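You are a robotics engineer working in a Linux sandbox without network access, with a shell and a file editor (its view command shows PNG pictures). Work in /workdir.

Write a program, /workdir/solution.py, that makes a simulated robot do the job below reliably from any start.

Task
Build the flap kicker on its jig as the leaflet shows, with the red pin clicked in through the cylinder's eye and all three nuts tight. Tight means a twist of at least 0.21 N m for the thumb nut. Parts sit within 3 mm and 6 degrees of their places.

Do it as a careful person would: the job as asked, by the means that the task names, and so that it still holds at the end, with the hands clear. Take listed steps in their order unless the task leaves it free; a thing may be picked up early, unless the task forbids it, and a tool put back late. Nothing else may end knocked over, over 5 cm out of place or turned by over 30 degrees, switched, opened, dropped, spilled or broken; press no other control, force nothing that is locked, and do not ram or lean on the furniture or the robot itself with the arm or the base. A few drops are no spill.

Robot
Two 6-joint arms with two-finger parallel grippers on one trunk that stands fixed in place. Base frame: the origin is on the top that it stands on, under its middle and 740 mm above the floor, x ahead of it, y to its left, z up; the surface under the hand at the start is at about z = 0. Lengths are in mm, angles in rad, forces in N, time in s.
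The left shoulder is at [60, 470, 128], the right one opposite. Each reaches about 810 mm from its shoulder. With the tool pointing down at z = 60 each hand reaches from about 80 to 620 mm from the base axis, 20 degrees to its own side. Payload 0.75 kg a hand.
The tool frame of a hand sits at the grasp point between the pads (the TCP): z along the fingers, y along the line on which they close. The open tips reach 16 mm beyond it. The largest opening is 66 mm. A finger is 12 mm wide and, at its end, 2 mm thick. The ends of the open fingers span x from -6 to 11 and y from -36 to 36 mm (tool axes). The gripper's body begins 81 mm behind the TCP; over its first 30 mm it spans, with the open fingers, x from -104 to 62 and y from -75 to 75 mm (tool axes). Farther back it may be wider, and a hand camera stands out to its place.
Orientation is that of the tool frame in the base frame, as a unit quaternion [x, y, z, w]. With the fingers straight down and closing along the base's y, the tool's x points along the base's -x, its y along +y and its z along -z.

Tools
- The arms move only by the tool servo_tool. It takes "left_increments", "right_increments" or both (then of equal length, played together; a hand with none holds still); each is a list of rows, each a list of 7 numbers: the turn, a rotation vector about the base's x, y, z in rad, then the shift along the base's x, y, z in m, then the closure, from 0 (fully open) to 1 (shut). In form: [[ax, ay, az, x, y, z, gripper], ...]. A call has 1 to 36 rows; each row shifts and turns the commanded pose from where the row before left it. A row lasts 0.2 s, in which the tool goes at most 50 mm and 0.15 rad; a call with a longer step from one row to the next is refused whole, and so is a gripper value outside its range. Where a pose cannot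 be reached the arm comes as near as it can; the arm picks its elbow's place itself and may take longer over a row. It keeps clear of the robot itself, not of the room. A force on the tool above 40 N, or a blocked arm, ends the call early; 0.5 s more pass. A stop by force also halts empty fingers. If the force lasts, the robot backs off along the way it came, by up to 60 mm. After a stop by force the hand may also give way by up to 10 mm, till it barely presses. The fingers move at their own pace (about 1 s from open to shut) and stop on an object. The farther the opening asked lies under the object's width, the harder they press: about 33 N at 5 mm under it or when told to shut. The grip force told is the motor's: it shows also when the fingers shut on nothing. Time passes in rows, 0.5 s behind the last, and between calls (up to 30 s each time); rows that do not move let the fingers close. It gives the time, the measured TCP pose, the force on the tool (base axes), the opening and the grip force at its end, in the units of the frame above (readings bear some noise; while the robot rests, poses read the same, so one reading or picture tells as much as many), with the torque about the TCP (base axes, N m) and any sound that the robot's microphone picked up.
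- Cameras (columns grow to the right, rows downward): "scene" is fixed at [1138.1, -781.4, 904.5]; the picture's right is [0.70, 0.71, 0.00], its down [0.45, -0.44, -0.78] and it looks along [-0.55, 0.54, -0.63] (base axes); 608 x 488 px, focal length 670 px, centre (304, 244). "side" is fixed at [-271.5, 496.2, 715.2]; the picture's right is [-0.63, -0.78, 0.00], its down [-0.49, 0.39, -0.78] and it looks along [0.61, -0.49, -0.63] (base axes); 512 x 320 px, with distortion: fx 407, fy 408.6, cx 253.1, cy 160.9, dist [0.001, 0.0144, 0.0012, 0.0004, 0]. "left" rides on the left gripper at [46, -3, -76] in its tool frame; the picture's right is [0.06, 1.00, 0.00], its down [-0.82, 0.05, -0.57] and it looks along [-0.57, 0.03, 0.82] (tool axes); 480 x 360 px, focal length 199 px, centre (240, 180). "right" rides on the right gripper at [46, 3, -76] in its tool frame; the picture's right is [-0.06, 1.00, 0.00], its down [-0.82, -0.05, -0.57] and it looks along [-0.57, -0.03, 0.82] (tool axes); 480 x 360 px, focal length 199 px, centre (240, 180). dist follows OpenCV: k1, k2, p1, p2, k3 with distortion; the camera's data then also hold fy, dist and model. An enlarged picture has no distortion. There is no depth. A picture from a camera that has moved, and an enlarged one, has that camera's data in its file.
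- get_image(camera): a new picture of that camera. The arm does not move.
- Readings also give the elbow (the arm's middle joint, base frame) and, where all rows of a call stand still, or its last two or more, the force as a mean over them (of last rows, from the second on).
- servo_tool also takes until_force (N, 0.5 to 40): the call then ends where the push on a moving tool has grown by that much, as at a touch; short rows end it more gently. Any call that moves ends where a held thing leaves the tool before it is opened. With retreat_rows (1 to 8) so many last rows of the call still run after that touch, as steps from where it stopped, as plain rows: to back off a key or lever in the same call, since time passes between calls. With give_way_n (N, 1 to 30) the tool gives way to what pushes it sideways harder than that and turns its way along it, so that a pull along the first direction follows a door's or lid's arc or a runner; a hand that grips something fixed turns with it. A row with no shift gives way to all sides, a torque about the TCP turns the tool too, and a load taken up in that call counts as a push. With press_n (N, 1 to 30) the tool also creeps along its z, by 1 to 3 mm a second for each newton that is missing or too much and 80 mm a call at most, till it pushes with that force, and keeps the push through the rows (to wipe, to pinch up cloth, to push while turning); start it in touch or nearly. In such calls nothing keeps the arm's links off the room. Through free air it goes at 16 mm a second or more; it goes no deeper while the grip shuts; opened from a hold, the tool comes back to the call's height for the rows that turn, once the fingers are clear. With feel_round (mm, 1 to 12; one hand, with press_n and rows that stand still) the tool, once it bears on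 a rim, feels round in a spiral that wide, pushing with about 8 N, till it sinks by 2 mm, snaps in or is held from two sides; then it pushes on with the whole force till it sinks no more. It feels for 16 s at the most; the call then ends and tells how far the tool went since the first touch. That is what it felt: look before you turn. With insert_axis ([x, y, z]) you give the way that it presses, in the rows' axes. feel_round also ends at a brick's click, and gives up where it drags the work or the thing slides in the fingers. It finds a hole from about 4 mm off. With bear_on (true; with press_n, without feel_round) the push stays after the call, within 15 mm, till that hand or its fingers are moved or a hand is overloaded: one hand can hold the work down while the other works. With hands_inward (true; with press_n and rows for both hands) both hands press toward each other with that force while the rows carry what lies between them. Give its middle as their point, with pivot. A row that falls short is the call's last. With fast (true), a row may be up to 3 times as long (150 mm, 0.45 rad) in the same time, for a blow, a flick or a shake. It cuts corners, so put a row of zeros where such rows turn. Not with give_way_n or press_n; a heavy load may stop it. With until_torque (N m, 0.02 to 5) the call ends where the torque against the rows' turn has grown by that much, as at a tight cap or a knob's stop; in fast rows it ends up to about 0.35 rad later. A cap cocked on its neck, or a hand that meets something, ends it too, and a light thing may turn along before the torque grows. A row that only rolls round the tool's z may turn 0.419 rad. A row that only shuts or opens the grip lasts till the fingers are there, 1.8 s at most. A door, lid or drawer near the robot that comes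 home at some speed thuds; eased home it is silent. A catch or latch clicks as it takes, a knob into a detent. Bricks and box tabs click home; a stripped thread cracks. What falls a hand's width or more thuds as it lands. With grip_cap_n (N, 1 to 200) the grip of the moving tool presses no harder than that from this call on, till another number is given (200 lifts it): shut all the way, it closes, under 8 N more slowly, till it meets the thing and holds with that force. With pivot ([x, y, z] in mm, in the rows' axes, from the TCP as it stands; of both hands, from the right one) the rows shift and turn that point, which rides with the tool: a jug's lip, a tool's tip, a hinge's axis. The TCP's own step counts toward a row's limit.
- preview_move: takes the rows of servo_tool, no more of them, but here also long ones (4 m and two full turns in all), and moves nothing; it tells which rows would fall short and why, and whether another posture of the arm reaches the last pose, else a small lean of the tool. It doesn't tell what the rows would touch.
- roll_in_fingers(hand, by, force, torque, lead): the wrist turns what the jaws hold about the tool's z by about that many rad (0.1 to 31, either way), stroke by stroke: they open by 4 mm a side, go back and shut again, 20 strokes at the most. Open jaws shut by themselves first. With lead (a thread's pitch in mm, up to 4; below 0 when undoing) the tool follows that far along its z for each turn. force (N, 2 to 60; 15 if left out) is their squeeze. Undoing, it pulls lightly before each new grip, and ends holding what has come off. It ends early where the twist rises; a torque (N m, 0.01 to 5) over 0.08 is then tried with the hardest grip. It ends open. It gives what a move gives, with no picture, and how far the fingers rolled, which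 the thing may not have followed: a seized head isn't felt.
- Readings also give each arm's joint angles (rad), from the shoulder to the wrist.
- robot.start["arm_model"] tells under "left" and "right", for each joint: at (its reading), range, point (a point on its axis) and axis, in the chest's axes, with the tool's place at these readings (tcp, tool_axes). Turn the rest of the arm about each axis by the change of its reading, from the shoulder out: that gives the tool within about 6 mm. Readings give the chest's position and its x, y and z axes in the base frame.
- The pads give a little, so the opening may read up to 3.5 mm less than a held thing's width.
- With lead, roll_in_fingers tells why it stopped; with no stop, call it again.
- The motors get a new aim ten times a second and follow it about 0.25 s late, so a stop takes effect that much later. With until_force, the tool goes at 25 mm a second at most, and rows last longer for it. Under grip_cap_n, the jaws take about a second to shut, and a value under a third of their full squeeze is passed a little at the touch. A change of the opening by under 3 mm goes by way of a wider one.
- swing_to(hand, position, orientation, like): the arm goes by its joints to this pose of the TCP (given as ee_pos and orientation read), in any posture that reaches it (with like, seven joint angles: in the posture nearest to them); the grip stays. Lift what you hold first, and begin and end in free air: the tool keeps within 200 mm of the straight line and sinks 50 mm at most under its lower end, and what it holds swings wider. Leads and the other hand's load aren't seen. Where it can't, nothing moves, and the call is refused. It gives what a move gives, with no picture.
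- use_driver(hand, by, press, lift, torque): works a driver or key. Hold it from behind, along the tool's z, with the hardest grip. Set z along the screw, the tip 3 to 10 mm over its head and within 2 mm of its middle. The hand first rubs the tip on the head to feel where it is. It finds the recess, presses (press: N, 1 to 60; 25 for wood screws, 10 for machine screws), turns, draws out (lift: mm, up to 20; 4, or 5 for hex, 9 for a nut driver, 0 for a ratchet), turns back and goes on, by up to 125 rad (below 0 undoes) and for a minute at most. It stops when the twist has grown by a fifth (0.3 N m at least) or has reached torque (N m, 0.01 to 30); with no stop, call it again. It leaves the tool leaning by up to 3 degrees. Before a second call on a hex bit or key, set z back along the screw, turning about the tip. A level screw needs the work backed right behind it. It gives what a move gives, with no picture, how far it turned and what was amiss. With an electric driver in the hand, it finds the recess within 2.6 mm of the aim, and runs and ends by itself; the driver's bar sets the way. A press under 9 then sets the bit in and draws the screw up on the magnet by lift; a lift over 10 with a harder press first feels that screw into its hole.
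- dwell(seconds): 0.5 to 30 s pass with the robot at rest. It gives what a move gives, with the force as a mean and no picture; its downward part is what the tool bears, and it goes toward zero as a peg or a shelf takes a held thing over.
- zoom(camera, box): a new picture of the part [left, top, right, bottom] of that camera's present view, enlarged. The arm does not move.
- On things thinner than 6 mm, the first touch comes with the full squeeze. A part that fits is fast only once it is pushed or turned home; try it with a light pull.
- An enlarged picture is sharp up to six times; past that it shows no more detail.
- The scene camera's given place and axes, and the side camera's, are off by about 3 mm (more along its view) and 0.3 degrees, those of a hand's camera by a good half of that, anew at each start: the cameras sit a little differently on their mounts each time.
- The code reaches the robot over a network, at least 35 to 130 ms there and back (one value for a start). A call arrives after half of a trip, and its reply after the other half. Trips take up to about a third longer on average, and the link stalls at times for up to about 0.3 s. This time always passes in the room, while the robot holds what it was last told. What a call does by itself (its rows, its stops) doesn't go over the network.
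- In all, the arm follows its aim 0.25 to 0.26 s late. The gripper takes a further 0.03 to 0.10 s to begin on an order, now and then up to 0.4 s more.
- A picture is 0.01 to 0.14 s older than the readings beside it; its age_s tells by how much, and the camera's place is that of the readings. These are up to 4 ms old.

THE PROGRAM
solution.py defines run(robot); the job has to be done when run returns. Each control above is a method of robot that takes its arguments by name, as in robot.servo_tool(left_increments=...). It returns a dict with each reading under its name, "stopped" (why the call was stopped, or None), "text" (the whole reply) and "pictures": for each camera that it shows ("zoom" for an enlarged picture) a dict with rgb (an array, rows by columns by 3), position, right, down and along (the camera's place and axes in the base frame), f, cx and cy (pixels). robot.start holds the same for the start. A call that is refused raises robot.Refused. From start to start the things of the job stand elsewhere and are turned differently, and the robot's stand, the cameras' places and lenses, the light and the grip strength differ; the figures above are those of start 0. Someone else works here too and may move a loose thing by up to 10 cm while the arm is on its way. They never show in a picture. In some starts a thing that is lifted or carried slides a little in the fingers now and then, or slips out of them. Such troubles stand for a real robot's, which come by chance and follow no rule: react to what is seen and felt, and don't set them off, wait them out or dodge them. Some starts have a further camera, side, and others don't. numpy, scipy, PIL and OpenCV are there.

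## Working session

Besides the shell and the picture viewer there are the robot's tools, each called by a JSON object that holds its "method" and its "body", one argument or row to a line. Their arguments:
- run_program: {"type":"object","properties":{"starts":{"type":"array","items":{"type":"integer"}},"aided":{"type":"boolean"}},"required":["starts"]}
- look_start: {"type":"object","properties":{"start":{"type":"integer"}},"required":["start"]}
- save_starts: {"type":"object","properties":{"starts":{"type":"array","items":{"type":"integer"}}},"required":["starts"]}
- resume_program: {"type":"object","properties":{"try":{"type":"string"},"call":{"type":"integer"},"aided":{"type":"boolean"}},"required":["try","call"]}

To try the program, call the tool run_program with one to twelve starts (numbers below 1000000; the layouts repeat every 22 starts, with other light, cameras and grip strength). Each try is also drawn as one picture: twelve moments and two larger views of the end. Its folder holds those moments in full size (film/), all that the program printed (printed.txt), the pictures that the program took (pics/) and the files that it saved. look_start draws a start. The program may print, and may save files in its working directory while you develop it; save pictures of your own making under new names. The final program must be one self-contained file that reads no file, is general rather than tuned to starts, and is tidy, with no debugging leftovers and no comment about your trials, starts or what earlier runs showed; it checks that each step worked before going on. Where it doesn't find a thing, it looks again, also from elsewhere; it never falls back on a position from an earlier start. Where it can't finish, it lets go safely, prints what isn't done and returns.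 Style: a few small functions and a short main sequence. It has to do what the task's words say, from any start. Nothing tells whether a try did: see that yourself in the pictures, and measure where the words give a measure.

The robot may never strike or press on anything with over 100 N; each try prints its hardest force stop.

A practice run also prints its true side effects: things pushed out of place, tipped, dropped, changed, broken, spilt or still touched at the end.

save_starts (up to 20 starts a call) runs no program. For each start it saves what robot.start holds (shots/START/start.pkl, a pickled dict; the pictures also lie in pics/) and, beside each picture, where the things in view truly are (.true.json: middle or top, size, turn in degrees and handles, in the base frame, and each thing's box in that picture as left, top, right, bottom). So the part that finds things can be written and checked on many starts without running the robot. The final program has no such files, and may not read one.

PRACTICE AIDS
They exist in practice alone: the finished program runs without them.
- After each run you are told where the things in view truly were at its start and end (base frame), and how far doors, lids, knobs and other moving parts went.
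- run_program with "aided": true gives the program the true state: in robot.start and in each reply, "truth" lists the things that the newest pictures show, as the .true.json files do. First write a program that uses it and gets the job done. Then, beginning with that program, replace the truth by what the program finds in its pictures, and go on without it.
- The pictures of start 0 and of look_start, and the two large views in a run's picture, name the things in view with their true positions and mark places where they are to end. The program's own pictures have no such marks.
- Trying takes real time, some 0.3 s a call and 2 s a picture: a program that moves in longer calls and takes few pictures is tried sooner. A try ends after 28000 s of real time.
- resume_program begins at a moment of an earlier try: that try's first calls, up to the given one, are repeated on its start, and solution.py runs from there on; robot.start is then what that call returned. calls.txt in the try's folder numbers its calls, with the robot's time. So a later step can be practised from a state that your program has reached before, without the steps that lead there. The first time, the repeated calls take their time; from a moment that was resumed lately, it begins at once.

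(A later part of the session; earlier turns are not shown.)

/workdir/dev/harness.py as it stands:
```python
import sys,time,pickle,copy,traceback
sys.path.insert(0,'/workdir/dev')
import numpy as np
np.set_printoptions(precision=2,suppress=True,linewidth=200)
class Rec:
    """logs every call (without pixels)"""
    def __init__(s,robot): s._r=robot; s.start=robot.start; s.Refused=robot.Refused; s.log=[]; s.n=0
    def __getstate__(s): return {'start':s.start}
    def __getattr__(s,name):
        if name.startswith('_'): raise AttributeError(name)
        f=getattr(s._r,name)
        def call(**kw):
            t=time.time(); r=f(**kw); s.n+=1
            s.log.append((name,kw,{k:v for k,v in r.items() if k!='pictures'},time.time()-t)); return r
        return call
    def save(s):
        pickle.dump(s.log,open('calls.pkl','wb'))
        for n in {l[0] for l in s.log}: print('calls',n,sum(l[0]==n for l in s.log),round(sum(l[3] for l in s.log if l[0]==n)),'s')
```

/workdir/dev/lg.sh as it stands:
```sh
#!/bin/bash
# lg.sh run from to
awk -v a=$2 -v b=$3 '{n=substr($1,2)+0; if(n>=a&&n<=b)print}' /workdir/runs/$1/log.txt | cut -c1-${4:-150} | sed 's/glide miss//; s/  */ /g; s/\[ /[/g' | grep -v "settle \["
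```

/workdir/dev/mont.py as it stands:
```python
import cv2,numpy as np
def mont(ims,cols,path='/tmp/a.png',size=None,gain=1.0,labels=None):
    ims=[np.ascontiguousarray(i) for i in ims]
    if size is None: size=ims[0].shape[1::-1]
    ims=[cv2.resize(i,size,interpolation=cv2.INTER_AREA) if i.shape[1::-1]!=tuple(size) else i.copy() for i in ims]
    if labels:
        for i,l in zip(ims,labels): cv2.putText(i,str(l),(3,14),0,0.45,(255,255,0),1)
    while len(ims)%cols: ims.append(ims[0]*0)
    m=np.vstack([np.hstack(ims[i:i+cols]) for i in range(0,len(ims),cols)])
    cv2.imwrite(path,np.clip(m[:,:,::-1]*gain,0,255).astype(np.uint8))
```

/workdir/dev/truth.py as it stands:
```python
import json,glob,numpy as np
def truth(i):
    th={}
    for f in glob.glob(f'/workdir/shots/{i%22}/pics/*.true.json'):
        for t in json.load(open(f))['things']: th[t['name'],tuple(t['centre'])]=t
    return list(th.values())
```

```bash
cd /workdir; cat src/80_handling.py src/85_fasten.py src/90_run.py; cat dev/lab.py dev/whole.py dev/spy.py dev/sum.sh dev/build.sh
```

```text
# ---------------------------------------------------------------- handling

def holds(arm, grip):
    return arm.closure == 1 and -4.5 < arm.opening - grip.width < 2.5


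def pick(bench, part, move):
    """Takes a part up; gives its pose in the tool's frame."""
    arm, grip = move.arm, move.grip
    bench.use(arm)
    arm.grip(FULL_OPENING, move=False)
    travel(arm, move.pose @ grip.tool @ shift(z=-STAND_OFF), bench.room())
    pose, found = see_loose(bench, arm, part, move.pose)
    part.pose, part.last_seen = None, carry(move.pose, part.kind.middle)
    if found < 0.5:
        raise Trouble(f"the {part.kind.name} is not where it was")
    tool = pose @ grip.tool
    arm.grip(opening_for(grip.width), move=False)
    arm.approach([tool @ shift(z=-gap) for gap in (24, 9, 0)])
    x, _, z = carry(inv(arm.tool()) @ tool, PAD) - PAD
    arm.grip(0)
    if not holds(arm, grip):
        raise Trouble(f"the fingers did not close on the {part.kind.name}")
    arm.took = move
    lift_clear(arm, part)
    if not holds(arm, grip):
        raise Trouble(f"the {part.kind.name} slipped out")
    return shift(x, 0, z) @ inv(grip.tool)


def lift_clear(arm, part):
    """Lifts a held part straight up, off the table or out of its place."""
    top = carry(part.goal, part.kind.middle) + (0, 0, part.entry + HOVER)
    off = top - carry(arm.tool(), PAD)
    arm.rise(max(35, off[Z]) if norm(off[:2]) < 40 else 35)


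def lower(arm, seat, height):
    """Lowers the hand from a height toward a pose, wiggling where it is held up; gives the height that is left."""
    while height > -3:
        height = max(height - 6, -3.5)
        arm.glide(shift(z=height) @ seat)
        left = arm.miss(seat)[Z]
        if left > max(height + 4, 2.5):
            height = left - 4.5
            arm.glide(shift(z=height) @ seat)
            arm.wiggle()
            if arm.miss(seat)[Z] > left - 1.5:
                break
    return arm.miss(seat)[Z]


def release(arm):
    """Opens the fingers and backs away."""
    arm.grip(min(FULL_OPENING, arm.opening + 12))
    arm.wanted, arm.took = arm.q, None
    arm.glide(arm.tool() @ shift(z=-STAND_OFF), 10, learn=0.4)
    arm.grip(FULL_OPENING)


def set_down(bench, part, move, held):
    """Sets a held part down on the table."""
    arm = move.arm
    travel(arm, shift(z=25) @ move.place @ inv(held), bench.room(), carry(held, part.kind.skin))
    seat = move.place @ inv(see_held(arm, part, held))
    arm.approach(above(seat, 14, 6))
    arm.glide(shift(z=-2.5) @ seat)
    release(arm)
    part.last_seen = carry(move.place, part.kind.middle)
    if any(norm(rest[Z, :3] - move.place[Z, :3]) < 0.1 for rest in part.kind.rests) or part.kind.round:
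        part.pose = move.place


def insert(bench, part, move, held):
    """Brings a held part over its goal, lowers it in, lets go and looks whether it sits there."""
    arm, kind = move.arm, part.kind
    travel(arm, shift(z=part.entry + HOVER) @ move.place @ inv(held), bench.room(), carry(held, kind.skin))
    for _ in range(5):
        held = see_held(arm, part, held)
        place = see_assembly(bench, arm, move.place, [(kind.shape, arm.tool() @ held)], max(70, kind.radius)) @ move.place
        seat = place @ inv(held)
        if strain(arm, seat, 0.12) + bench.room().crowding(carry(seat, hand_points(arm.opening))) >= 1000:
            raise Trouble(f"the {kind.name} has slid too far in the fingers")
        arm.approach(above(seat, part.entry + 13, part.entry + 8, part.entry + 3.5))
        if lower(arm, seat, part.entry + 1) < (6 if kind is PIN else 3):
            release(arm)
            return see_seated(bench, arm, part)
        arm.glide(shift(z=part.entry + HOVER) @ seat, 5)
    raise Trouble(f"the {kind.name} does not go in")


def move_part(bench, part):
    """Brings a part to its goal, or to a place from which it can be brought there."""
    move = choose_move(bench, part)
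    held = pick(bench, part, move)
    (insert if move.final else set_down)(bench, part, move, held)


def put_back(bench, part, move):
    """Sets a part that is still in the fingers down where it was taken from."""
    arm, tool = move.arm, move.pose @ move.grip.tool
    lift_clear(arm, part)
    if arm.opening > 3:
        travel(arm, shift(z=30) @ tool, bench.room(), carry(inv(move.grip.tool), part.kind.skin))
        for height in range(24, -4, -3):
            arm.glide(shift(z=height) @ tool, learn=0.4 * (height > 15))
            if arm.miss(tool)[Z] > height + 3.5:
                break


def recover(bench, part):
    """After a mishap: puts back what a hand still holds, and gets that hand clear."""
    for arm in [arm for arm in bench.arms if not arm.parked]:
        if arm.took and arm.opening > 3:
            with suppress(Trouble):
                put_back(bench, part, arm.took)
        if arm.took:
            part.last_seen, arm.took = arm.tool()[:3, 3], None
        with suppress(Trouble):
            arm.grip(min(FULL_OPENING, arm.opening + 12))
            arm.rise(50)
        arm.reset(arm.q)


# ---------------------------------------------------------------- fastening

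TWIST_RANGE = 2.85
TIGHT_READING = 0.21 + 0.09  # N m: the twist that counts as tight, plus the friction in the wrist
FIRM_READING = 0.45  # N m: no need to twist any harder


def come_over(bench, part, tip, opening, lean):
    """Brings a hand over a fitted part, pointing down; gives the arm and its pose with the fingertips' end at tip."""
    tools = tip @ attitudes(range(0, 360, 15), lean) @ shift(-3.4 * (opening == 0), 0, -16.4)
    room = bench.room(part)
    costs = [rate(arm, shift(z=3) @ tools, room, hand_points(opening)) + strain(arm, shift(z=STAND_OFF) @ tools)
             + 20 * (1 + tools[:, Z, Z]) + 0.3 * abs(arm.joints(tools) - arm.q).max(1) for arm in bench.arms]
    which, k = np.unravel_index(np.argmin(costs), np.shape(costs))
    arm = bench.arms[which]
    bench.use(arm)
    arm.grip(FULL_OPENING, move=False)
    travel(arm, shift(z=STAND_OFF) @ tools[k], bench.room())
    tool = see_assembly(bench, arm, part.pose) @ tools[k]
    arm.grip(opening)
    return arm, tool


def press_pin(bench, part):
    """Presses the pin's head down with the shut fingers until it snaps in."""
    arm, tool = come_over(bench, part, part.home @ shift(z=16), 0, (0, 10))
    arm.approach(above(tool, part.travel + 20, part.travel + 11))
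    for height in range(part.travel + 4, -20, -4):
        arm.glide(shift(z=height) @ tool)
        if arm.miss(tool)[Z] - height > (8 if bench.heard("snap") else 18):
            break
    left = arm.miss(tool)[Z]
    arm.glide(shift(z=STAND_OFF) @ tool, 10)
    arm.grip(FULL_OPENING)
    see_seated(bench, arm, part)
    if not bench.heard("snap") or left > 3:
        raise Trouble("the pin has not clicked in")
    part.fastened = True


def twist(arm, angle, **options):
    """Rolls the hand about its fingers to this angle of its range, clockwise from above."""
    aims = np.tile(arm.aim, (int(abs(-arm.side * angle - arm.aim[5]) / 0.4) + 1, 1))
    aims[:, 5] = np.linspace(arm.aim[5], -arm.side * angle, len(aims) + 1)[1:]
    arm.send(aims, **options)


def grip_nut(arm, tool, angle, push=0):
    """Rolls the open fingers back to this angle, and shuts them on the nut with the hand at this pose."""
    arm.grip(40)
    twist(arm, angle)
    arm.follow([np.r_[arm.joints(tool)[:5], -arm.side * angle]], learn=0.3)
    arm.grip(0)
    if not 24 < arm.opening < 32:
        raise Trouble("the fingers did not close on the nut")
    arm.send([arm.slack(arm.joints(shift(z=-push) @ arm.tool()))])


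def spin_nut(bench, part):
    """Runs a nut down its thread in strokes of the wrist until it meets resistance."""
    arm, tool = come_over(bench, part, part.home @ shift(z=4), 40, (0,))
    height = (part.pose - part.home)[Z, 3]
    arm.approach(above(tool, height + 22, height + 9, height))
    for stroke in range(11):
        grip_nut(arm, shift(z=max(0, height - 1.1 * stroke)) @ tool, -TWIST_RANGE, 3 if stroke < 2 else 0.5)
        try:
            twist(arm, TWIST_RANGE, until_torque=0.2)
        except Trouble:
            break
    release(arm)
    arm.reset(arm.q)


def tighten_nut(bench, part):
    """Runs a nut down, then turns it on in small steps until it is firm or the fingers slip on it."""
    spin_nut(bench, part)
    arm, tool = come_over(bench, part, part.home @ shift(z=4), 40, (0,))
    arm.approach(above(tool, 22, 9, 0))
    start, reading = np.clip(-arm.side * arm.q[5], -TWIST_RANGE, 0.5), 0
    for _ in range(3):
        grip_nut(arm, tool, start)
        grasp = arm.tool()
        for angle in start + np.arange(0.1, 2, 0.1):
            twist(arm, angle)
            reading = max(reading, arm.reply[arm.name + "_ft_torque"][Z])
            if reading > FIRM_READING or norm((arm.tool() - grasp)[:2, 3]) > 2.5:
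                break
        if reading > TIGHT_READING + 0.05:
            break
    release(arm)
    see_seated(bench, arm, part)
    if reading < TIGHT_READING or not part.fitted or (part.pose - part.home)[Z, 3] > 5:
        raise Trouble("the nut is not tight")
    part.fastened = True


# ---------------------------------------------------------------- the job

def do_step(bench, part):
    """Finds, fits and fastens one part, and takes up again from what it sees after each mishap."""
    for _ in range(16):
        try:
            if part.pose is None:
                search(bench, part)
            elif not part.fitted:
                move_part(bench, part)
            elif not part.fastened:
                (press_pin if part.kind is PIN else tighten_nut)(bench, part)
        except Trouble as trouble:
            print(f"{trouble}; looking again")
            part.pose, part.fitted, part.mishaps = None, False, part.mishaps + 1
            recover(bench, part)
        if part.done:
            return
    raise Trouble(f"the {part.kind.name} could not be fitted")


def run(robot):
    bench = Bench(robot)
    try:
        get_bearings(bench)
        for part in bench.parts:
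            do_step(bench, part)
    except Trouble as trouble:
        print(f"Giving up: {trouble}")
    for arm in bench.arms:
        with suppress(Trouble):
            bench.park(arm)
    left = [part.kind.name for part in bench.parts if not part.done]
    print("Not done: " + ", ".join(left) if left else "The flap kicker is built.")
import sys; sys.path.insert(0,'/workdir/dev')
from spy import *
NAMES={'top plate':'cheek plate','cylinder':'air cylinder','bush':'pivot bush','flap finger':'flap finger','pin':'lock pin','roller':'nose roller','nut':'thumb nut','sleeve':'spacer sleeve'}
def run(robot):
    robot=install(robot)
    rng=np.random.default_rng(int(abs(robot.start['left_ee_pos'][0])*1000+abs(robot.start['right_ee_pos'][1])*77))
    lift=main.lift_clear; dropped=set()
    def drop(arm,part):
        lift(arm,part)
        if sys._getframe(1).f_code.co_name!='pick' or id(part) in dropped: return
        dropped.add(id(part)); bench=sys._getframe(1).f_locals['bench']; room=bench.room(); T=arm.tool(); c=shift(*carry(T,PAD))
        big=part.kind is PLATE
        for k in range(200):
            a=rng.uniform(0,2*np.pi); ang=rng.uniform(*((3,12) if big else (30,75) if k<150 else (5,30)))*DEGREE
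            if part.kind is CYLINDER:
                ax=(arm.took.pose[:3,0])*rng.choice([-1,1])+rng.normal(0,.15,3)
            else: ax=np.array([np.cos(a),np.sin(a),0])
            T2=c@to_pose([*(ang*ax),0,0,0])@inv(c)@T
            if rate(arm,T2[None],room,hand_points(66))[0]<1000 and abs(arm.joints(T2)-arm.q).max()<1.6: break
        else: return
        arm.glide(T2,8); L('DROP',part.kind.name,round(ang/DEGREE)); arm.grip(66); arm.glide(arm.tool()@shift(z=-30),10); arm.grip(0)
    main.lift_clear=drop
    def fake(bench,part): part.fastened=True
    main.tighten_nut=fake
    def a_search(r,bench,part):
        arm=next(a for a in bench.arms if not a.parked); tr=robot.get_image(camera=arm.name)['truth']; base=bench.arms[0].base
        L('TRUE',[(carry(base,np.array(t['centre'],float)).round(),t['yaw'],t.get('tilt')) for t in tr if t['name']==NAMES[part.kind.name]],'seen',carry(part.pose,part.kind.middle).round(),round(np.arccos(np.clip(part.pose[2,2],-1,1))/DEGREE))
    wrap(main,'search',a_search)
    main.print=lambda *a: L('PRINT',*a) if 'again' in str(a) else print(*a)
    try: main.run(robot)
    except Exception: print(traceback.format_exc()[-500:])
    finish()
import sys; sys.path.insert(0,'/workdir/dev')
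from spy import *
def run(robot):
    robot=install(robot)
    try: main.run(robot)
    except Exception: print(traceback.format_exc()[-500:])
    finish()
"""dev instrumentation: detailed log into log.txt, overlays into v/, checkpoints into ck/"""
import sys,os; sys.path.insert(0,'/workdir/dev')
from harness import *
import main
from main import *
S=type('S',(),{})()
def L(*a): print(f'[{S.robot.n} t{S.t:.0f}]',*a,file=S.f,flush=True)
def vec(T): v=to_vector(T); return f'rot {(v[:3]/DEGREE).round(2)} xyz {v[3:].round(2)}'
def overlay(p,shape,T,blockers):
    im=np.clip(p.rgb,0,255).astype(np.uint8).copy()
    e=shape.seen_from(carry(inv(T),p.place[:3,3])); P=carry(T,e[:,:3]); P=P[p.shows(P,blockers)]
    for u in p.project(P)[0]: cv2.circle(im,(int((u[0]-.5)*16),int((u[1]-.5)*16)),9,(255,255,0),-1,cv2.LINE_AA,4)
    return im
def wrap(obj,name,after=None,before=None):
    f=getattr(obj,name)
    def g(*a,**k):
        if before: before(*a,**k)
        r=f(*a,**k)
        if after: after(r,*a,**k)
        return r
    setattr(obj,name,g)
def install(robot,base=0):
    robot=Rec(robot); robot.n=base; S.robot=robot; S.t=0; S.f=open('log.txt','w'); S.pics=[]; S.looks=[]
    def a_look(r,p,shape,T,spread,about,others,*a,**k):
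        who=sys._getframe(2).f_code.co_name; arm=p.arm; S.k=getattr(S,'k',0)+1
        L(who,f'found {r[1]:.2f}',vec(inv(about)@r[0]@inv(T)@about))
        cv2.imwrite(f'v{robot.n:04d}_{who}{"2" if S.looks and S.looks[-1]["n"]==robot.n else ""}.jpg',overlay(p,shape,r[0],[(p.gripper,p.tool),*others])[...,::-1],[1,92])
        keep(p,who,T=T,out=r,about=about,spread=spread)
    def keep(p,who,**k):
        arm=p.arm; S.looks.append(dict(n=robot.n,who=who,rgb=np.clip(p.rgb,0,255).round().astype(np.uint8),q=p.q,arm=arm.name,opening=arm.opening,f=p.f,centre=p.centre,place=p.place,tool=p.tool,part=getattr(S,'part',None),**k))
    wrap(main,'refine',a_look)
    wrap(main,'find_around',lambda r,*a:L('FIND',None if r is None else (r[:3,3].round(),r[2,:3].round(2))))
    def a_snap(p,*a):
        if sys._getframe(2).f_code.co_name=='find_around':
            keep(p,'find'); cv2.imwrite(f'v{robot.n:04d}_find.jpg',np.clip(p.rgb,0,255).astype(np.uint8)[...,::-1])
    wrap(main,'snap',a_snap)
    def a_search(r,view,shape,*a):
        if sys._getframe(2).f_code.co_name in('find_around','<listcomp>') and r[0]>0.7: L('  guess %.2f'%r[0],r[1][:3,3].round(),r[1][2,:3].round(1))
    wrap(main,'guesses_in',lambda r,*a:L('  guesses',[round(float(s),2) for s,T in r]))
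    wrap(main,'see_seated',lambda r,b,a,p:L('SEATED',p.fitted,None if p.pose is None else round((p.pose-p.home)[2,3],1)))
    wrap(main,'twist',lambda r,arm,*a,**k:sys._getframe(2).f_code.co_name=='tighten_nut' and L('  TW',arm.reply[arm.name+'_ft_torque'][2],arm.opening))
    def a_read(r,arm,reply):
        S.t=reply['t']
        extra={k:v for k,v in reply.items() if not k.startswith(('left_','right_','chest','pictures','text','truth','arm_model')) and k!='t' and v is not None and 'joints allow' not in k}
        if extra: L('reply',extra)
    wrap(Arm,'read',a_read)
    def a_glide(r,arm,tool,*a,**k): L(' ',sys._getframe(2).f_code.co_name,'glide miss',arm.miss(tool).round(1),'z',round(arm.tool()[2,3],1),'F',np.round(arm.reply[arm.name+'_contact_force']))
    wrap(Arm,'glide',a_glide)
    wrap(Arm,'wiggle',lambda r,arm: L('  WIGGLE',arm.miss(arm.tool(arm.wanted)).round(1)))
    wrap(Arm,'grip',lambda r,arm,o,move=True: move and L('  grip',o,'->',arm.opening,arm.reply[arm.name+'_grasp_force']))
    def tilt(T): return round(np.arccos(np.clip(-T[2,2],-1,1))/DEGREE)
    wrap(main,'choose_move',lambda m,b,p: L('MOVE',p.kind.name,m.arm.name,'w',m.grip.width,'tilt',tilt(m.pose@m.grip.tool),tilt(m.place@m.grip.tool),m.pose[:3,3].round(),m.place[:3,3].round(),m.final))
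    def b_fit(bench,part):
        S.part=bench.parts.index(part); checkpoint(bench,S.part)
    wrap(main,'do_step',before=b_fit)
    ti=Trouble.__init__
    def init(s,*a): ti(s,*a); L('TROUBLE',*a)
    Trouble.__init__=init
    return robot
def checkpoint(bench,k):
    rs=[a.robot for a in bench.arms]
    for a in bench.arms: a.robot=None; a.reply={k:v for k,v in a.reply.items() if k!='pictures'}
    pickle.dump(dict(arms=bench.arms,scenery=bench.scenery,parts=[(p.pose,p.fitted,p.fastened) for p in bench.parts],n=S.robot.n,start={'pictures':{h:{k:v for k,v in d.items() if k!='rgb'} for h,d in S.robot.start['pictures'].items()}}),open(f'ck{k}.pkl','wb'))
    for a,r in zip(bench.arms,rs): a.robot=r
    L('CHECKPOINT',k)
def restore(robot,path):
    d=pickle.load(open(path,'rb')); b=Bench.__new__(Bench); b.arms,b.scenery,b.parts=d['arms'],d['scenery'],leaflet_steps()
    for p,(T,f,*r) in zip(b.parts,d['parts']): p.pose,p.fitted,p.fastened=T,f,p.fastened or (r or [f])[0]
    if robot is not None:
        robot.n=d['n']; robot.start=dict(robot.start,**d['start'])
    for a in b.arms: a.robot=robot; a.took=None; a.sounds=getattr(a,'sounds','')
    return b
def finish():
    pickle.dump(S.robot.log,open('calls.pkl','wb')); pickle.dump(S.looks,open('looks.pkl','wb')); print('calls',S.robot.n,'t',S.t)
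#!/bin/bash
# sum.sh run from to
/workdir/dev/lg.sh $1 ${2:-0} ${3:-9999} 200 | grep "DROP\|TRUE\|MOVE\|PRINT\|FIND None\|SEATED" | sed 's/array(//g; s/)//g; s/\. / /g; s/\.\]/]/g; s/\.,/,/g; s/ t[0-9]*\]/]/; s/; looking again//; s/PRINT //; s/MOVE //; s/ w [0-9.]*//' | grep -v "slipped out" | cut -c1-${4:-110}
#!/bin/bash
cd /workdir; cat src/*.py > dev/main.py
```

```bash
cd /workdir; ls runs/024_start14 | grep -v '^v0' | head -40; ls runs/024_start14/film; cat runs/024_start14/printed.txt; dev/sum.sh 024_start14 | grep -n -i -A6 finger | head -60
```

```text
calls.pkl
calls.txt
ck0.pkl
ck1.pkl
ck2.pkl
ck3.pkl
ck4.pkl
ck5.pkl
film
film.png
log.txt
looks.pkl
pics
printed.txt
solution.py
00_0s.png
01_38s.png
02_71s.png
03_133s.png
04_171s.png
05_223s.png
06_293s.png
07_374s.png
08_463s.png
09_571s.png
10_760s.png
11_905s.png
Giving up: the cylinder could not be fitted
Not done: cylinder, top plate, pin, nut, nut, nut
calls 467 t 905.4
5:[78] the bush has slid too far in the fingers
6-[101] TRUE [([242, -275, 15], -64.0, 90] seen [242 -271 16] 90
7-[101] bush right tilt 42 50 [260 -262 16] [52 122 23] True
8:[112] the bush has slid too far in the fingers
9-[139] TRUE [([241, -276, 15], -65.0, 90] seen [240 -270 16] 90
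10-[139] bush right tilt 42 50 [258 -261 16] [52 122 23] True
11:[150] the bush has slid too far in the fingers
12-[170] TRUE [([247, -293, 16], 115.0, 90] seen [249 -287 16] 90
13-[170] bush right tilt 30 60 [230 -295 16] [52 122 63] True
14-[190] SEATED True 0.0
15-[190] sleeve right tilt 0 0 [-139 -199 0] [32 76 30] True
16-[198] DROP sleeve 64
17-[208] TRUE [([-138, -210, 13], 139.0, 0, ([160, -320, 12], -174.0, 0] seen [-136 -210 13] 0
--
30:[326] flap finger right tilt 20 20 [216 64 0] [27 -76 30] True
31:[334] DROP flap finger 48
32-[353] TRUE [([233, 26, 12], 6.0, 0] seen [228 39 10] 180
33:[353] flap finger right tilt 40 50 [225 56 22] [-164 -20 9] False
34:[368] flap finger right tilt 35 55 [-164 -20 9] [27 -76 30] True
35-[389] SEATED True 0.0
36-[389] cylinder right tilt 0 0 [14 -345 0] [13 30 29] True
37-[398] DROP cylinder 34
38-[409] TRUE [([8, -415, 13], -110.0, 90] seen [13 -435 14] 90
39-[409] no hand can bring the cylinder to its place
40-[417] TRUE [([8, -415, 13], -110.0, 90] seen [15 -437 14] 90
```

View /workdir/runs/024_start14/film.png

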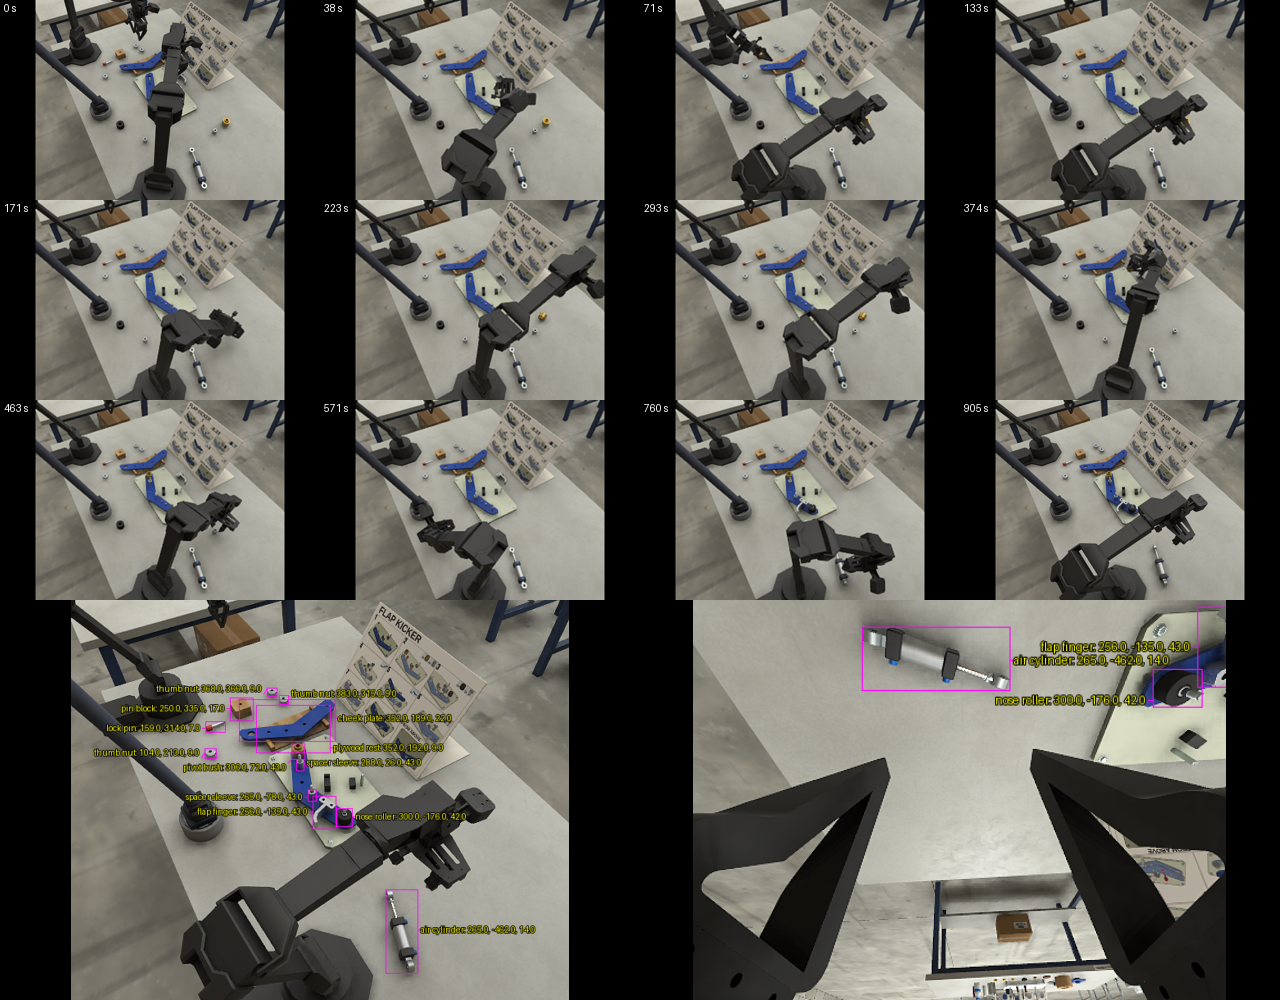

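```bash
cd /workdir; ls runs/024_start14/v03[2-9]*; cat dev/m.py
```

```text
runs/024_start14/v0326_<genexpr>.jpg
runs/024_start14/v0328_see_loose.jpg
runs/024_start14/v0342_find.jpg
runs/024_start14/v0343_see_loose.jpg
runs/024_start14/v0343_see_loose2.jpg
runs/024_start14/v0344_see_loose.jpg
runs/024_start14/v0344_see_loose2.jpg
runs/024_start14/v0345_see_loose.jpg
runs/024_start14/v0345_see_loose2.jpg
runs/024_start14/v0346_see_loose.jpg
runs/024_start14/v0346_see_loose2.jpg
runs/024_start14/v0347_see_loose.jpg
runs/024_start14/v0347_see_loose2.jpg
runs/024_start14/v0348_see_loose.jpg
runs/024_start14/v0348_see_loose2.jpg
runs/024_start14/v0349_see_loose.jpg
runs/024_start14/v0349_see_loose2.jpg
runs/024_start14/v0350_see_loose.jpg
runs/024_start14/v0350_see_loose2.jpg
runs/024_start14/v0351_see_loose.jpg
runs/024_start14/v0351_see_loose2.jpg
runs/024_start14/v0352_see_loose.jpg
runs/024_start14/v0352_see_loose2.jpg
runs/024_start14/v0355_see_loose.jpg
runs/024_start14/v0355_see_loose2.jpg
runs/024_start14/v0362_see_held.jpg
runs/024_start14/v0362_see_held2.jpg
runs/024_start14/v0370_see_loose.jpg
runs/024_start14/v0370_see_loose2.jpg
runs/024_start14/v0377_see_held.jpg
runs/024_start14/v0378_see_assembly.jpg
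runs/024_start14/v0389_<genexpr>.jpg
runs/024_start14/v0392_see_loose.jpg
import sys,cv2; sys.path.insert(0,'/workdir/dev')
from mont import mont
import glob
# m.py run cols pat1 pat2...
run,cols=sys.argv[1],int(sys.argv[2]); fs=[f for p in sys.argv[3:] for f in sorted(glob.glob(f'/workdir/runs/{run}/{p}'))]
mont([cv2.imread(f)[...,::-1] for f in fs],cols,size=(480,360) if cols<4 else (360,270),labels=[f.split('/')[-1] for f in fs])
```

```bash
cd /workdir; python3 dev/m.py 024_start14 3 'v0328*' 'v0342_find*' 'v0355_see_loose.jpg' 'v0362_see_held.jpg' 'v0370_see_loose.jpg' 'v0377*' 'v0378*' 'v0389*'; grep -n "0355\|^\[35[2-9]\|^\[36[0-9]\|^\[37[0-9]\|^\[38[0-9]" runs/024_start14/log.txt | grep -v glide | cut -c1-150
```

```text
308:[352 t628] see_loose found 0.18 rot [ 0.   -0.01  1.26] xyz [-0.74  0.23  0.02]
309:[352 t628] see_loose found 0.22 rot [ 0.07 -6.06 -1.86] xyz [ 0.85 -0.18  0.42]
310:[352 t628] FIND (array([225.,  56.,  22.]), array([ 0.  , -0.01, -1.  ]))
311:[353 t628] TRUE [(array([233.,  26.,  12.]), 6.0, 0)] seen [228.  39.  10.] 180
312:[353 t628] MOVE flap finger right w 7.7 tilt 40 50 [225.  56.  22.] [-164.  -20.    9.] False
313:[355 t666] see_loose found 0.30 rot [-0.   -0.01  0.38] xyz [4.51 1.41 0.31]
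314:[355 t666] see_loose found 0.62 rot [ 1.16 -0.06 -0.44] xyz [-0.1   0.19  4.66]
318:[359 t674]   grip 0 -> 7.6 25.4
319:[362 t684] see_held found 0.26 rot [-0.01  2.58  0.14] xyz [ 1.14 -0.05  0.11]
320:[362 t684] see_held found 0.42 rot [-0.35 12.28 -0.26] xyz [-1.96  0.03 -0.34]
324:[366 t690]   grip 19.6 -> 19.6 0.1
326:[368 t694]   grip 66 -> 65.3 0.1
327:[368 t694] MOVE flap finger right w 43.4 tilt 35 55 [-164.  -20.    9.] [ 27. -76.  30.] True
328:[370 t702] see_loose found 0.35 rot [0.01 0.02 0.7 ] xyz [-3.71 -4.75 -0.03]
329:[370 t702] see_loose found 0.63 rot [  0.71  -1.11 -11.98] xyz [-2.13 -0.25  1.17]
333:[374 t710]   grip 0 -> 43.6 24.8
334:[377 t717] see_held found 0.73 rot [-0.5 -1.   0. ] xyz [-0.35 -0.36  1.14]
335:[378 t717] see_assembly found 0.91 rot [ 0.04 -0.03 -0.11] xyz [1.   0.9  0.41]
343:[386 t726]   grip 55.6 -> 55.6 0.0
345:[388 t730]   grip 66 -> 65.9 0.1
346:[389 t730] <genexpr> found 0.73 rot [-0.25 -0.44 -0.03] xyz [ 0.63 -0.15  1.26]
347:[389 t730] SEATED True 0.0
348:[389 t730] CHECKPOINT 5
349:[389 t730] MOVE cylinder right w 26 tilt 0 0 [  14. -345.    0.] [13. 30. 29.] True
```

View /tmp/a.png

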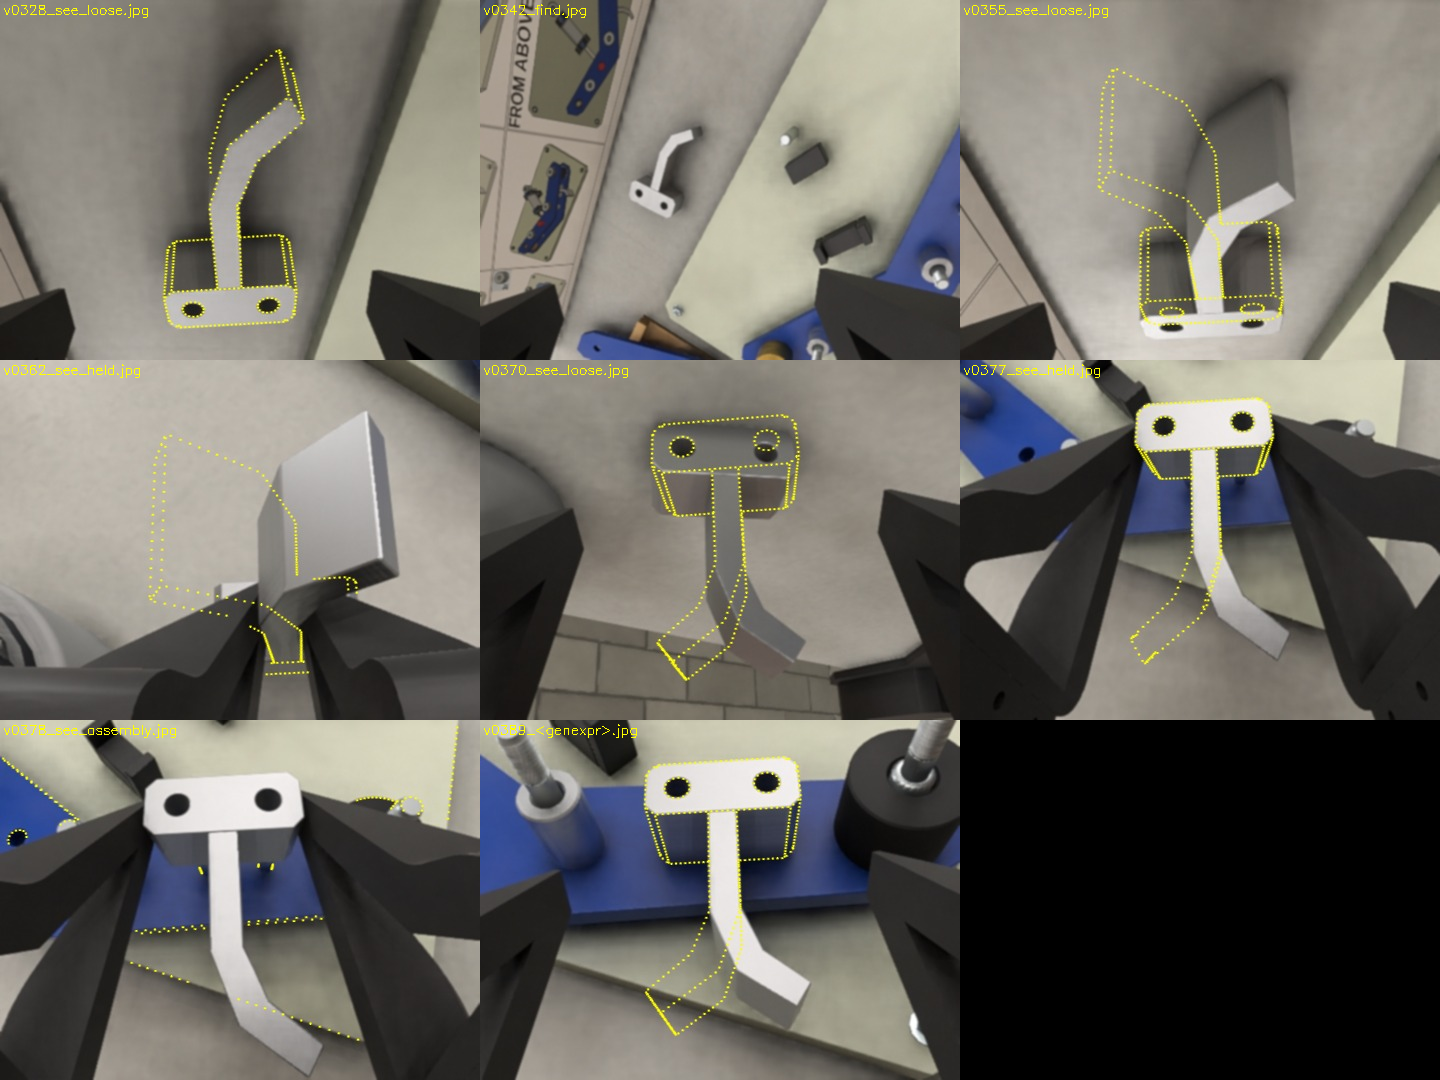

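```bash
cd /workdir; sed -n 283,311p runs/024_start14/log.txt | cut -c1-150; cat dev/t_found.py; python3 dev/t_found.py '023_*'; cat dev/load.py
```

```text
[335 t618]   grip 66 -> 65.7 0.2
[336 t619]   drop glide miss [-1.7  2.4 -0.3] z 69.5 F [ 6.  9. -2.]
[337 t621]   grip 0 -> 0.0 18.2
[337 t621] TROUBLE the flap finger slipped out
[337 t621] PRINT the flap finger slipped out; looking again
[338 t623]   grip 12.0 -> 12.1 0.1
[342 t628]   guesses [1.39, 1.18, 1.01, 1.0, 0.97, 0.95, 0.94, 0.94, 0.93, 0.92]
[343 t628] see_loose found 0.28 rot [ 0.01 -0.02  2.64] xyz [1.85 4.54 0.09]
[343 t628] see_loose found 0.32 rot [ 2.91 -0.95 -0.13] xyz [-1.86 -3.13  7.13]
[344 t628] see_loose found 0.24 rot [-0.   -0.    0.55] xyz [-5.27 -0.27 -0.07]
[344 t628] see_loose found 0.68 rot [-0.38  0.01  0.26] xyz [ 1.34 -4.33 -2.55]
[345 t628] see_loose found 0.14 rot [ 0.   -0.01  0.35] xyz [-1.95 -1.38 -0.14]
[345 t628] see_loose found 0.20 rot [-0.28  3.42 -0.32] xyz [ 2.57 -2.    0.06]
[346 t628] see_loose found 0.26 rot [ 0.   -0.03 -1.9 ] xyz [ 0.16  0.2  -0.09]
[346 t628] see_loose found 0.31 rot [-0.23 -0.92 -0.36] xyz [ 0.09 -0.15  1.25]
[347 t628] see_loose found 0.20 rot [ 0.01 -0.02  2.19] xyz [ 0.21 -0.54 -0.01]
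[347 t628] see_loose found 0.28 rot [8.1  1.28 0.37] xyz [0.85 2.66 0.4 ]
[348 t628] see_loose found 0.21 rot [-0.  -0.   0.7] xyz [-1.09 -6.71 -0.15]
[348 t628] see_loose found 0.55 rot [-0.53  0.44  0.23] xyz [-4.6   0.44 -2.84]
[349 t628] see_loose found 0.26 rot [-0.   -0.01  2.21] xyz [-4.75 -1.4  -0.05]
[349 t628] see_loose found 0.33 rot [ 5.35 -7.78  0.04] xyz [-0.62  0.29 -0.61]
[350 t628] see_loose found 0.19 rot [-0.   -0.    0.65] xyz [-1.33 -6.94 -0.18]
[350 t628] see_loose found 0.54 rot [-0.63  0.45  0.3 ] xyz [-4.48  0.69 -3.49]
[351 t628] see_loose found 0.16 rot [ 0.   -0.    5.59] xyz [-0.72  1.74  0.06]
[351 t628] see_loose found 0.20 rot [-0.48 -2.97  8.41] xyz [1.07 0.71 0.75]
[352 t628] see_loose found 0.18 rot [ 0.   -0.01  1.26] xyz [-0.74  0.23  0.02]
[352 t628] see_loose found 0.22 rot [ 0.07 -6.06 -1.86] xyz [ 0.85 -0.18  0.42]
[352 t628] FIND (array([225.,  56.,  22.]), array([ 0.  , -0.01, -1.  ]))
[353 t628] TRUE [(array([233.,  26.,  12.]), 6.0, 0)] seen [228.  39.  10.] 180
import sys,re,glob,collections,numpy as np
D=collections.defaultdict(list)
for f in [f for a in sys.argv[1:] for f in glob.glob(f'/workdir/runs/{a}/log.txt')]:
    k=None
    for l in open(f):
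        m=re.search(r'CHECKPOINT (\d+)',l)
        if m: k=int(m[1])
        m=re.search(r'\] (see_\w+) found ([\d.]+)',l)
        if m: D[m[1],['bush','sleeve','sleeve','roller','finger','cyl','plate','pin','nut','nut','nut'][k] if k is not None else '?'].append(float(m[2]))
for w in sorted({k[0] for k in D}):
    print(w,' | '.join(f"{k[1]} {' '.join(str(int(x*100)) for x in np.sort(v)[:3])} m{int(100*np.median(v))}" for k,v in D.items() if k[0]==w))
see_assembly bush 81 86 91 m96 | sleeve 82 82 87 m90 | roller 85 91 95 m96 | finger 85 85 88 m90 | cyl 66 72 81 m87 | plate 66 73 77 m79 | pin 69 71 74 m80 | nut 55 57 61 m75
see_held bush 94 95 96 m100 | sleeve 84 85 85 m87 | roller 87 89 91 m91 | finger 91 94 96 m96 | cyl 71 72 76 m78 | plate 63 64 65 m72 | pin 86 90 93 m95 | nut 80 83 83 m86
see_loose bush 4 5 5 m33 | sleeve 64 70 71 m74 | roller 75 76 77 m80 | finger 4 7 11 m42 | cyl 62 71 73 m73 | plate 56 61 94 m98 | pin 62 70 72 m79 | nut 73 77 78 m84
import sys; sys.path.insert(0,'/workdir/dev')
from harness import *
import main
from main import *
from mont import mont
from truth import truth
def thaw(pics):
    for p in pics:
        if p.tone is None: p.rgb=p.rgb.astype(np.float32); p.tone=16*np.sqrt(p.rgb)
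def load(run,name='survey.pkl'):
    arms,pics,sv=pickle.load(open(f'/workdir/runs/{run}/{name}','rb')); thaw(pics); return arms,pics,sv
def draw(p,items,k=1,blockers=None):
    im=cv2.resize(np.clip(p.rgb,0,255).astype(np.uint8),None,fx=k,fy=k,interpolation=cv2.INTER_CUBIC)
    for n,(shape,T) in enumerate(items):
        e=shape.seen_from(carry(inv(T),p.place[:3,3])); P=carry(T,e[:,:3]); P=P[p.shows(P,[(p.gripper,p.tool)] if blockers is None else blockers)]
        for u in p.project(P)[0]: cv2.circle(im,(int((u[0]*k-.5)*16),int((u[1]*k-.5)*16)),10,[(255,0,0),(0,255,0),(255,255,0),(255,0,255)][n%4],-1,cv2.LINE_AA,4)
    return im
def mosaic(v,z):
    sums=np.zeros(v.xy.shape[:2]+(6,),np.float32)
    for p,f in v.pictures: v.merge(p,f,z,sums)
    m=sums/(sums[...,5:]+1e-4)
    return np.clip(m[::-1,::-1,2:5]*140,0,255).astype(np.uint8),np.clip(np.hypot(m[::-1,::-1,0],m[::-1,::-1,1])*255,0,255).astype(np.uint8)
def replay(run,hand):
    """list of (k, aims(n+1,6), q_before, q_after, reply)"""
    side=1 if hand=='left' else -1
    L=pickle.load(open(f'/workdir/runs/{run}/calls.pkl','rb')); cmd=None; out=[]; q=None
    for k,(n,kw,r,t) in enumerate(L):
        q0=q
        if hand+'_joint angles' in r:
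            T=links(np.delete(r[hand+'_joint angles'],2),side)[-1]; T[:3,3]=r[hand+'_ee_pos']; q=joints_for(T,side)
        if n=='swing_to' and kw['hand']==hand:
            cmd=shift(*kw['position']); cmd[:3,:3]=Rotation.from_quat(kw['orientation']).as_matrix()
        if n=='servo_tool' and hand+'_increments' in kw and cmd is not None:
            A=[joints_for(cmd,side)]
            for row in kw[hand+'_increments']:
                cmd[:3,:3]=Rotation.from_rotvec(row[:3]).as_matrix()@cmd[:3,:3]; cmd[:3,3]+=np.array(row[3:6])*1000; A.append(joints_for(cmd,side))
            out.append((k,np.array(A),q0,q,r))
    return out
def jig0(i):
    i%=22
    return np.array((255,-50) if i in(0,2,4,7,8,9,13,14,15,17) else (255,50) if i in (3,6,10,11,12,19) else (205,-100) if i in (1,5,16) else (255,-150))
NAMES={'cheek plate':'top plate','air cylinder':'cylinder','pivot bush':'bush','flap finger':'flap finger','lock pin':'pin','nose roller':'roller','thumb nut':'nut','spacer sleeve':'sleeve'}
def true_pose(t,i):
    c=np.array(t['centre'],float); c[:2]-=jig0(i); n=t['name']; T=shift(c[0],c[1],0)@turn(Z,t['yaw']*DEGREE)
    if n=='cheek plate': return T@turn(Z,np.pi/2)@shift(-27,0,18)
    if n=='air cylinder': return T@shift(-76.25)
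    if n=='flap finger': return T@shift(0,28.4)
    if n=='lock pin': return T@turn(Z,PINYAW)@shift(15)@PIN.rests[0]
    if n=='leaflet': return T@turn(Z,np.pi/2)@shift(-96)
    return T
PINYAW=-np.pi/2
class FakeArm(Arm):
    def __init__(s,name,i):
        s.name,s.side=name,1 if name=='left' else -1; s.base=shift(*-jig0(i)); s.offsets=np.zeros(6); s.q=PARKED.copy(); s.parked=True; s.opening=66; s.closure=0
        s.mount=shift(46,-3*s.side,-76); s.mount[:3,:3]=Rotation.from_matrix(np.transpose([[0.06*s.side,1,0],[-.82,.05*s.side,-.57],[-.57,.03*s.side,.82]])).as_matrix()
def fake_bench(i):
    b=Bench.__new__(Bench); b.arms=[FakeArm('right',i),FakeArm('left',i)]; b.parts=leaflet_steps(); b.scenery=[]
    for t in truth(i):
        T=true_pose(t,i)
        if t['name']=='leaflet': b.scenery.append((leaflet_shape(),T))
        elif t['name']=='pin block': b.scenery.append((block_shape(),T))
        elif t['name'] in NAMES:
            p=next(p for p in b.parts if p.kind.name==NAMES[t['name']] and p.pose is None); p.pose=T
            if p.kind is PLATE: b.scenery.append((rest_shape(),T))
    return b
class Still:
    """stand-in arm + picture from a saved look"""
    def __init__(s,l): s.l=l; s.q=l['q']; s.opening=l['opening']; s.name=l['arm']; s.mount=inv(l['tool'])@l['place']
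    def tool(s,q=None): return s.l['tool']
    def picture(s):
        l=s.l; return Picture(s,dict(f=l['f'],cx=l['centre'][0],cy=l['centre'][1],rgb=l['rgb']))
def looks(*runs):
    for r in runs:
        for l in pickle.load(open(f'/workdir/runs/{r}/looks.pkl','rb')): l['run']=r; yield l
def vec(T): v=to_vector(T); return f'rot {(v[:3]/DEGREE).round(1)} xyz {v[3:].round(1)}'.replace('  ',' ')
class NoBench:
    def things(s,p=None): return [(JIG,shift())]
```

```bash
cd /workdir; python3 dev/m.py 024_start14 4 'v034[3-9]_see_loose.jpg' 'v035[0-2]_see_loose.jpg'
```

```text
(no output)
```

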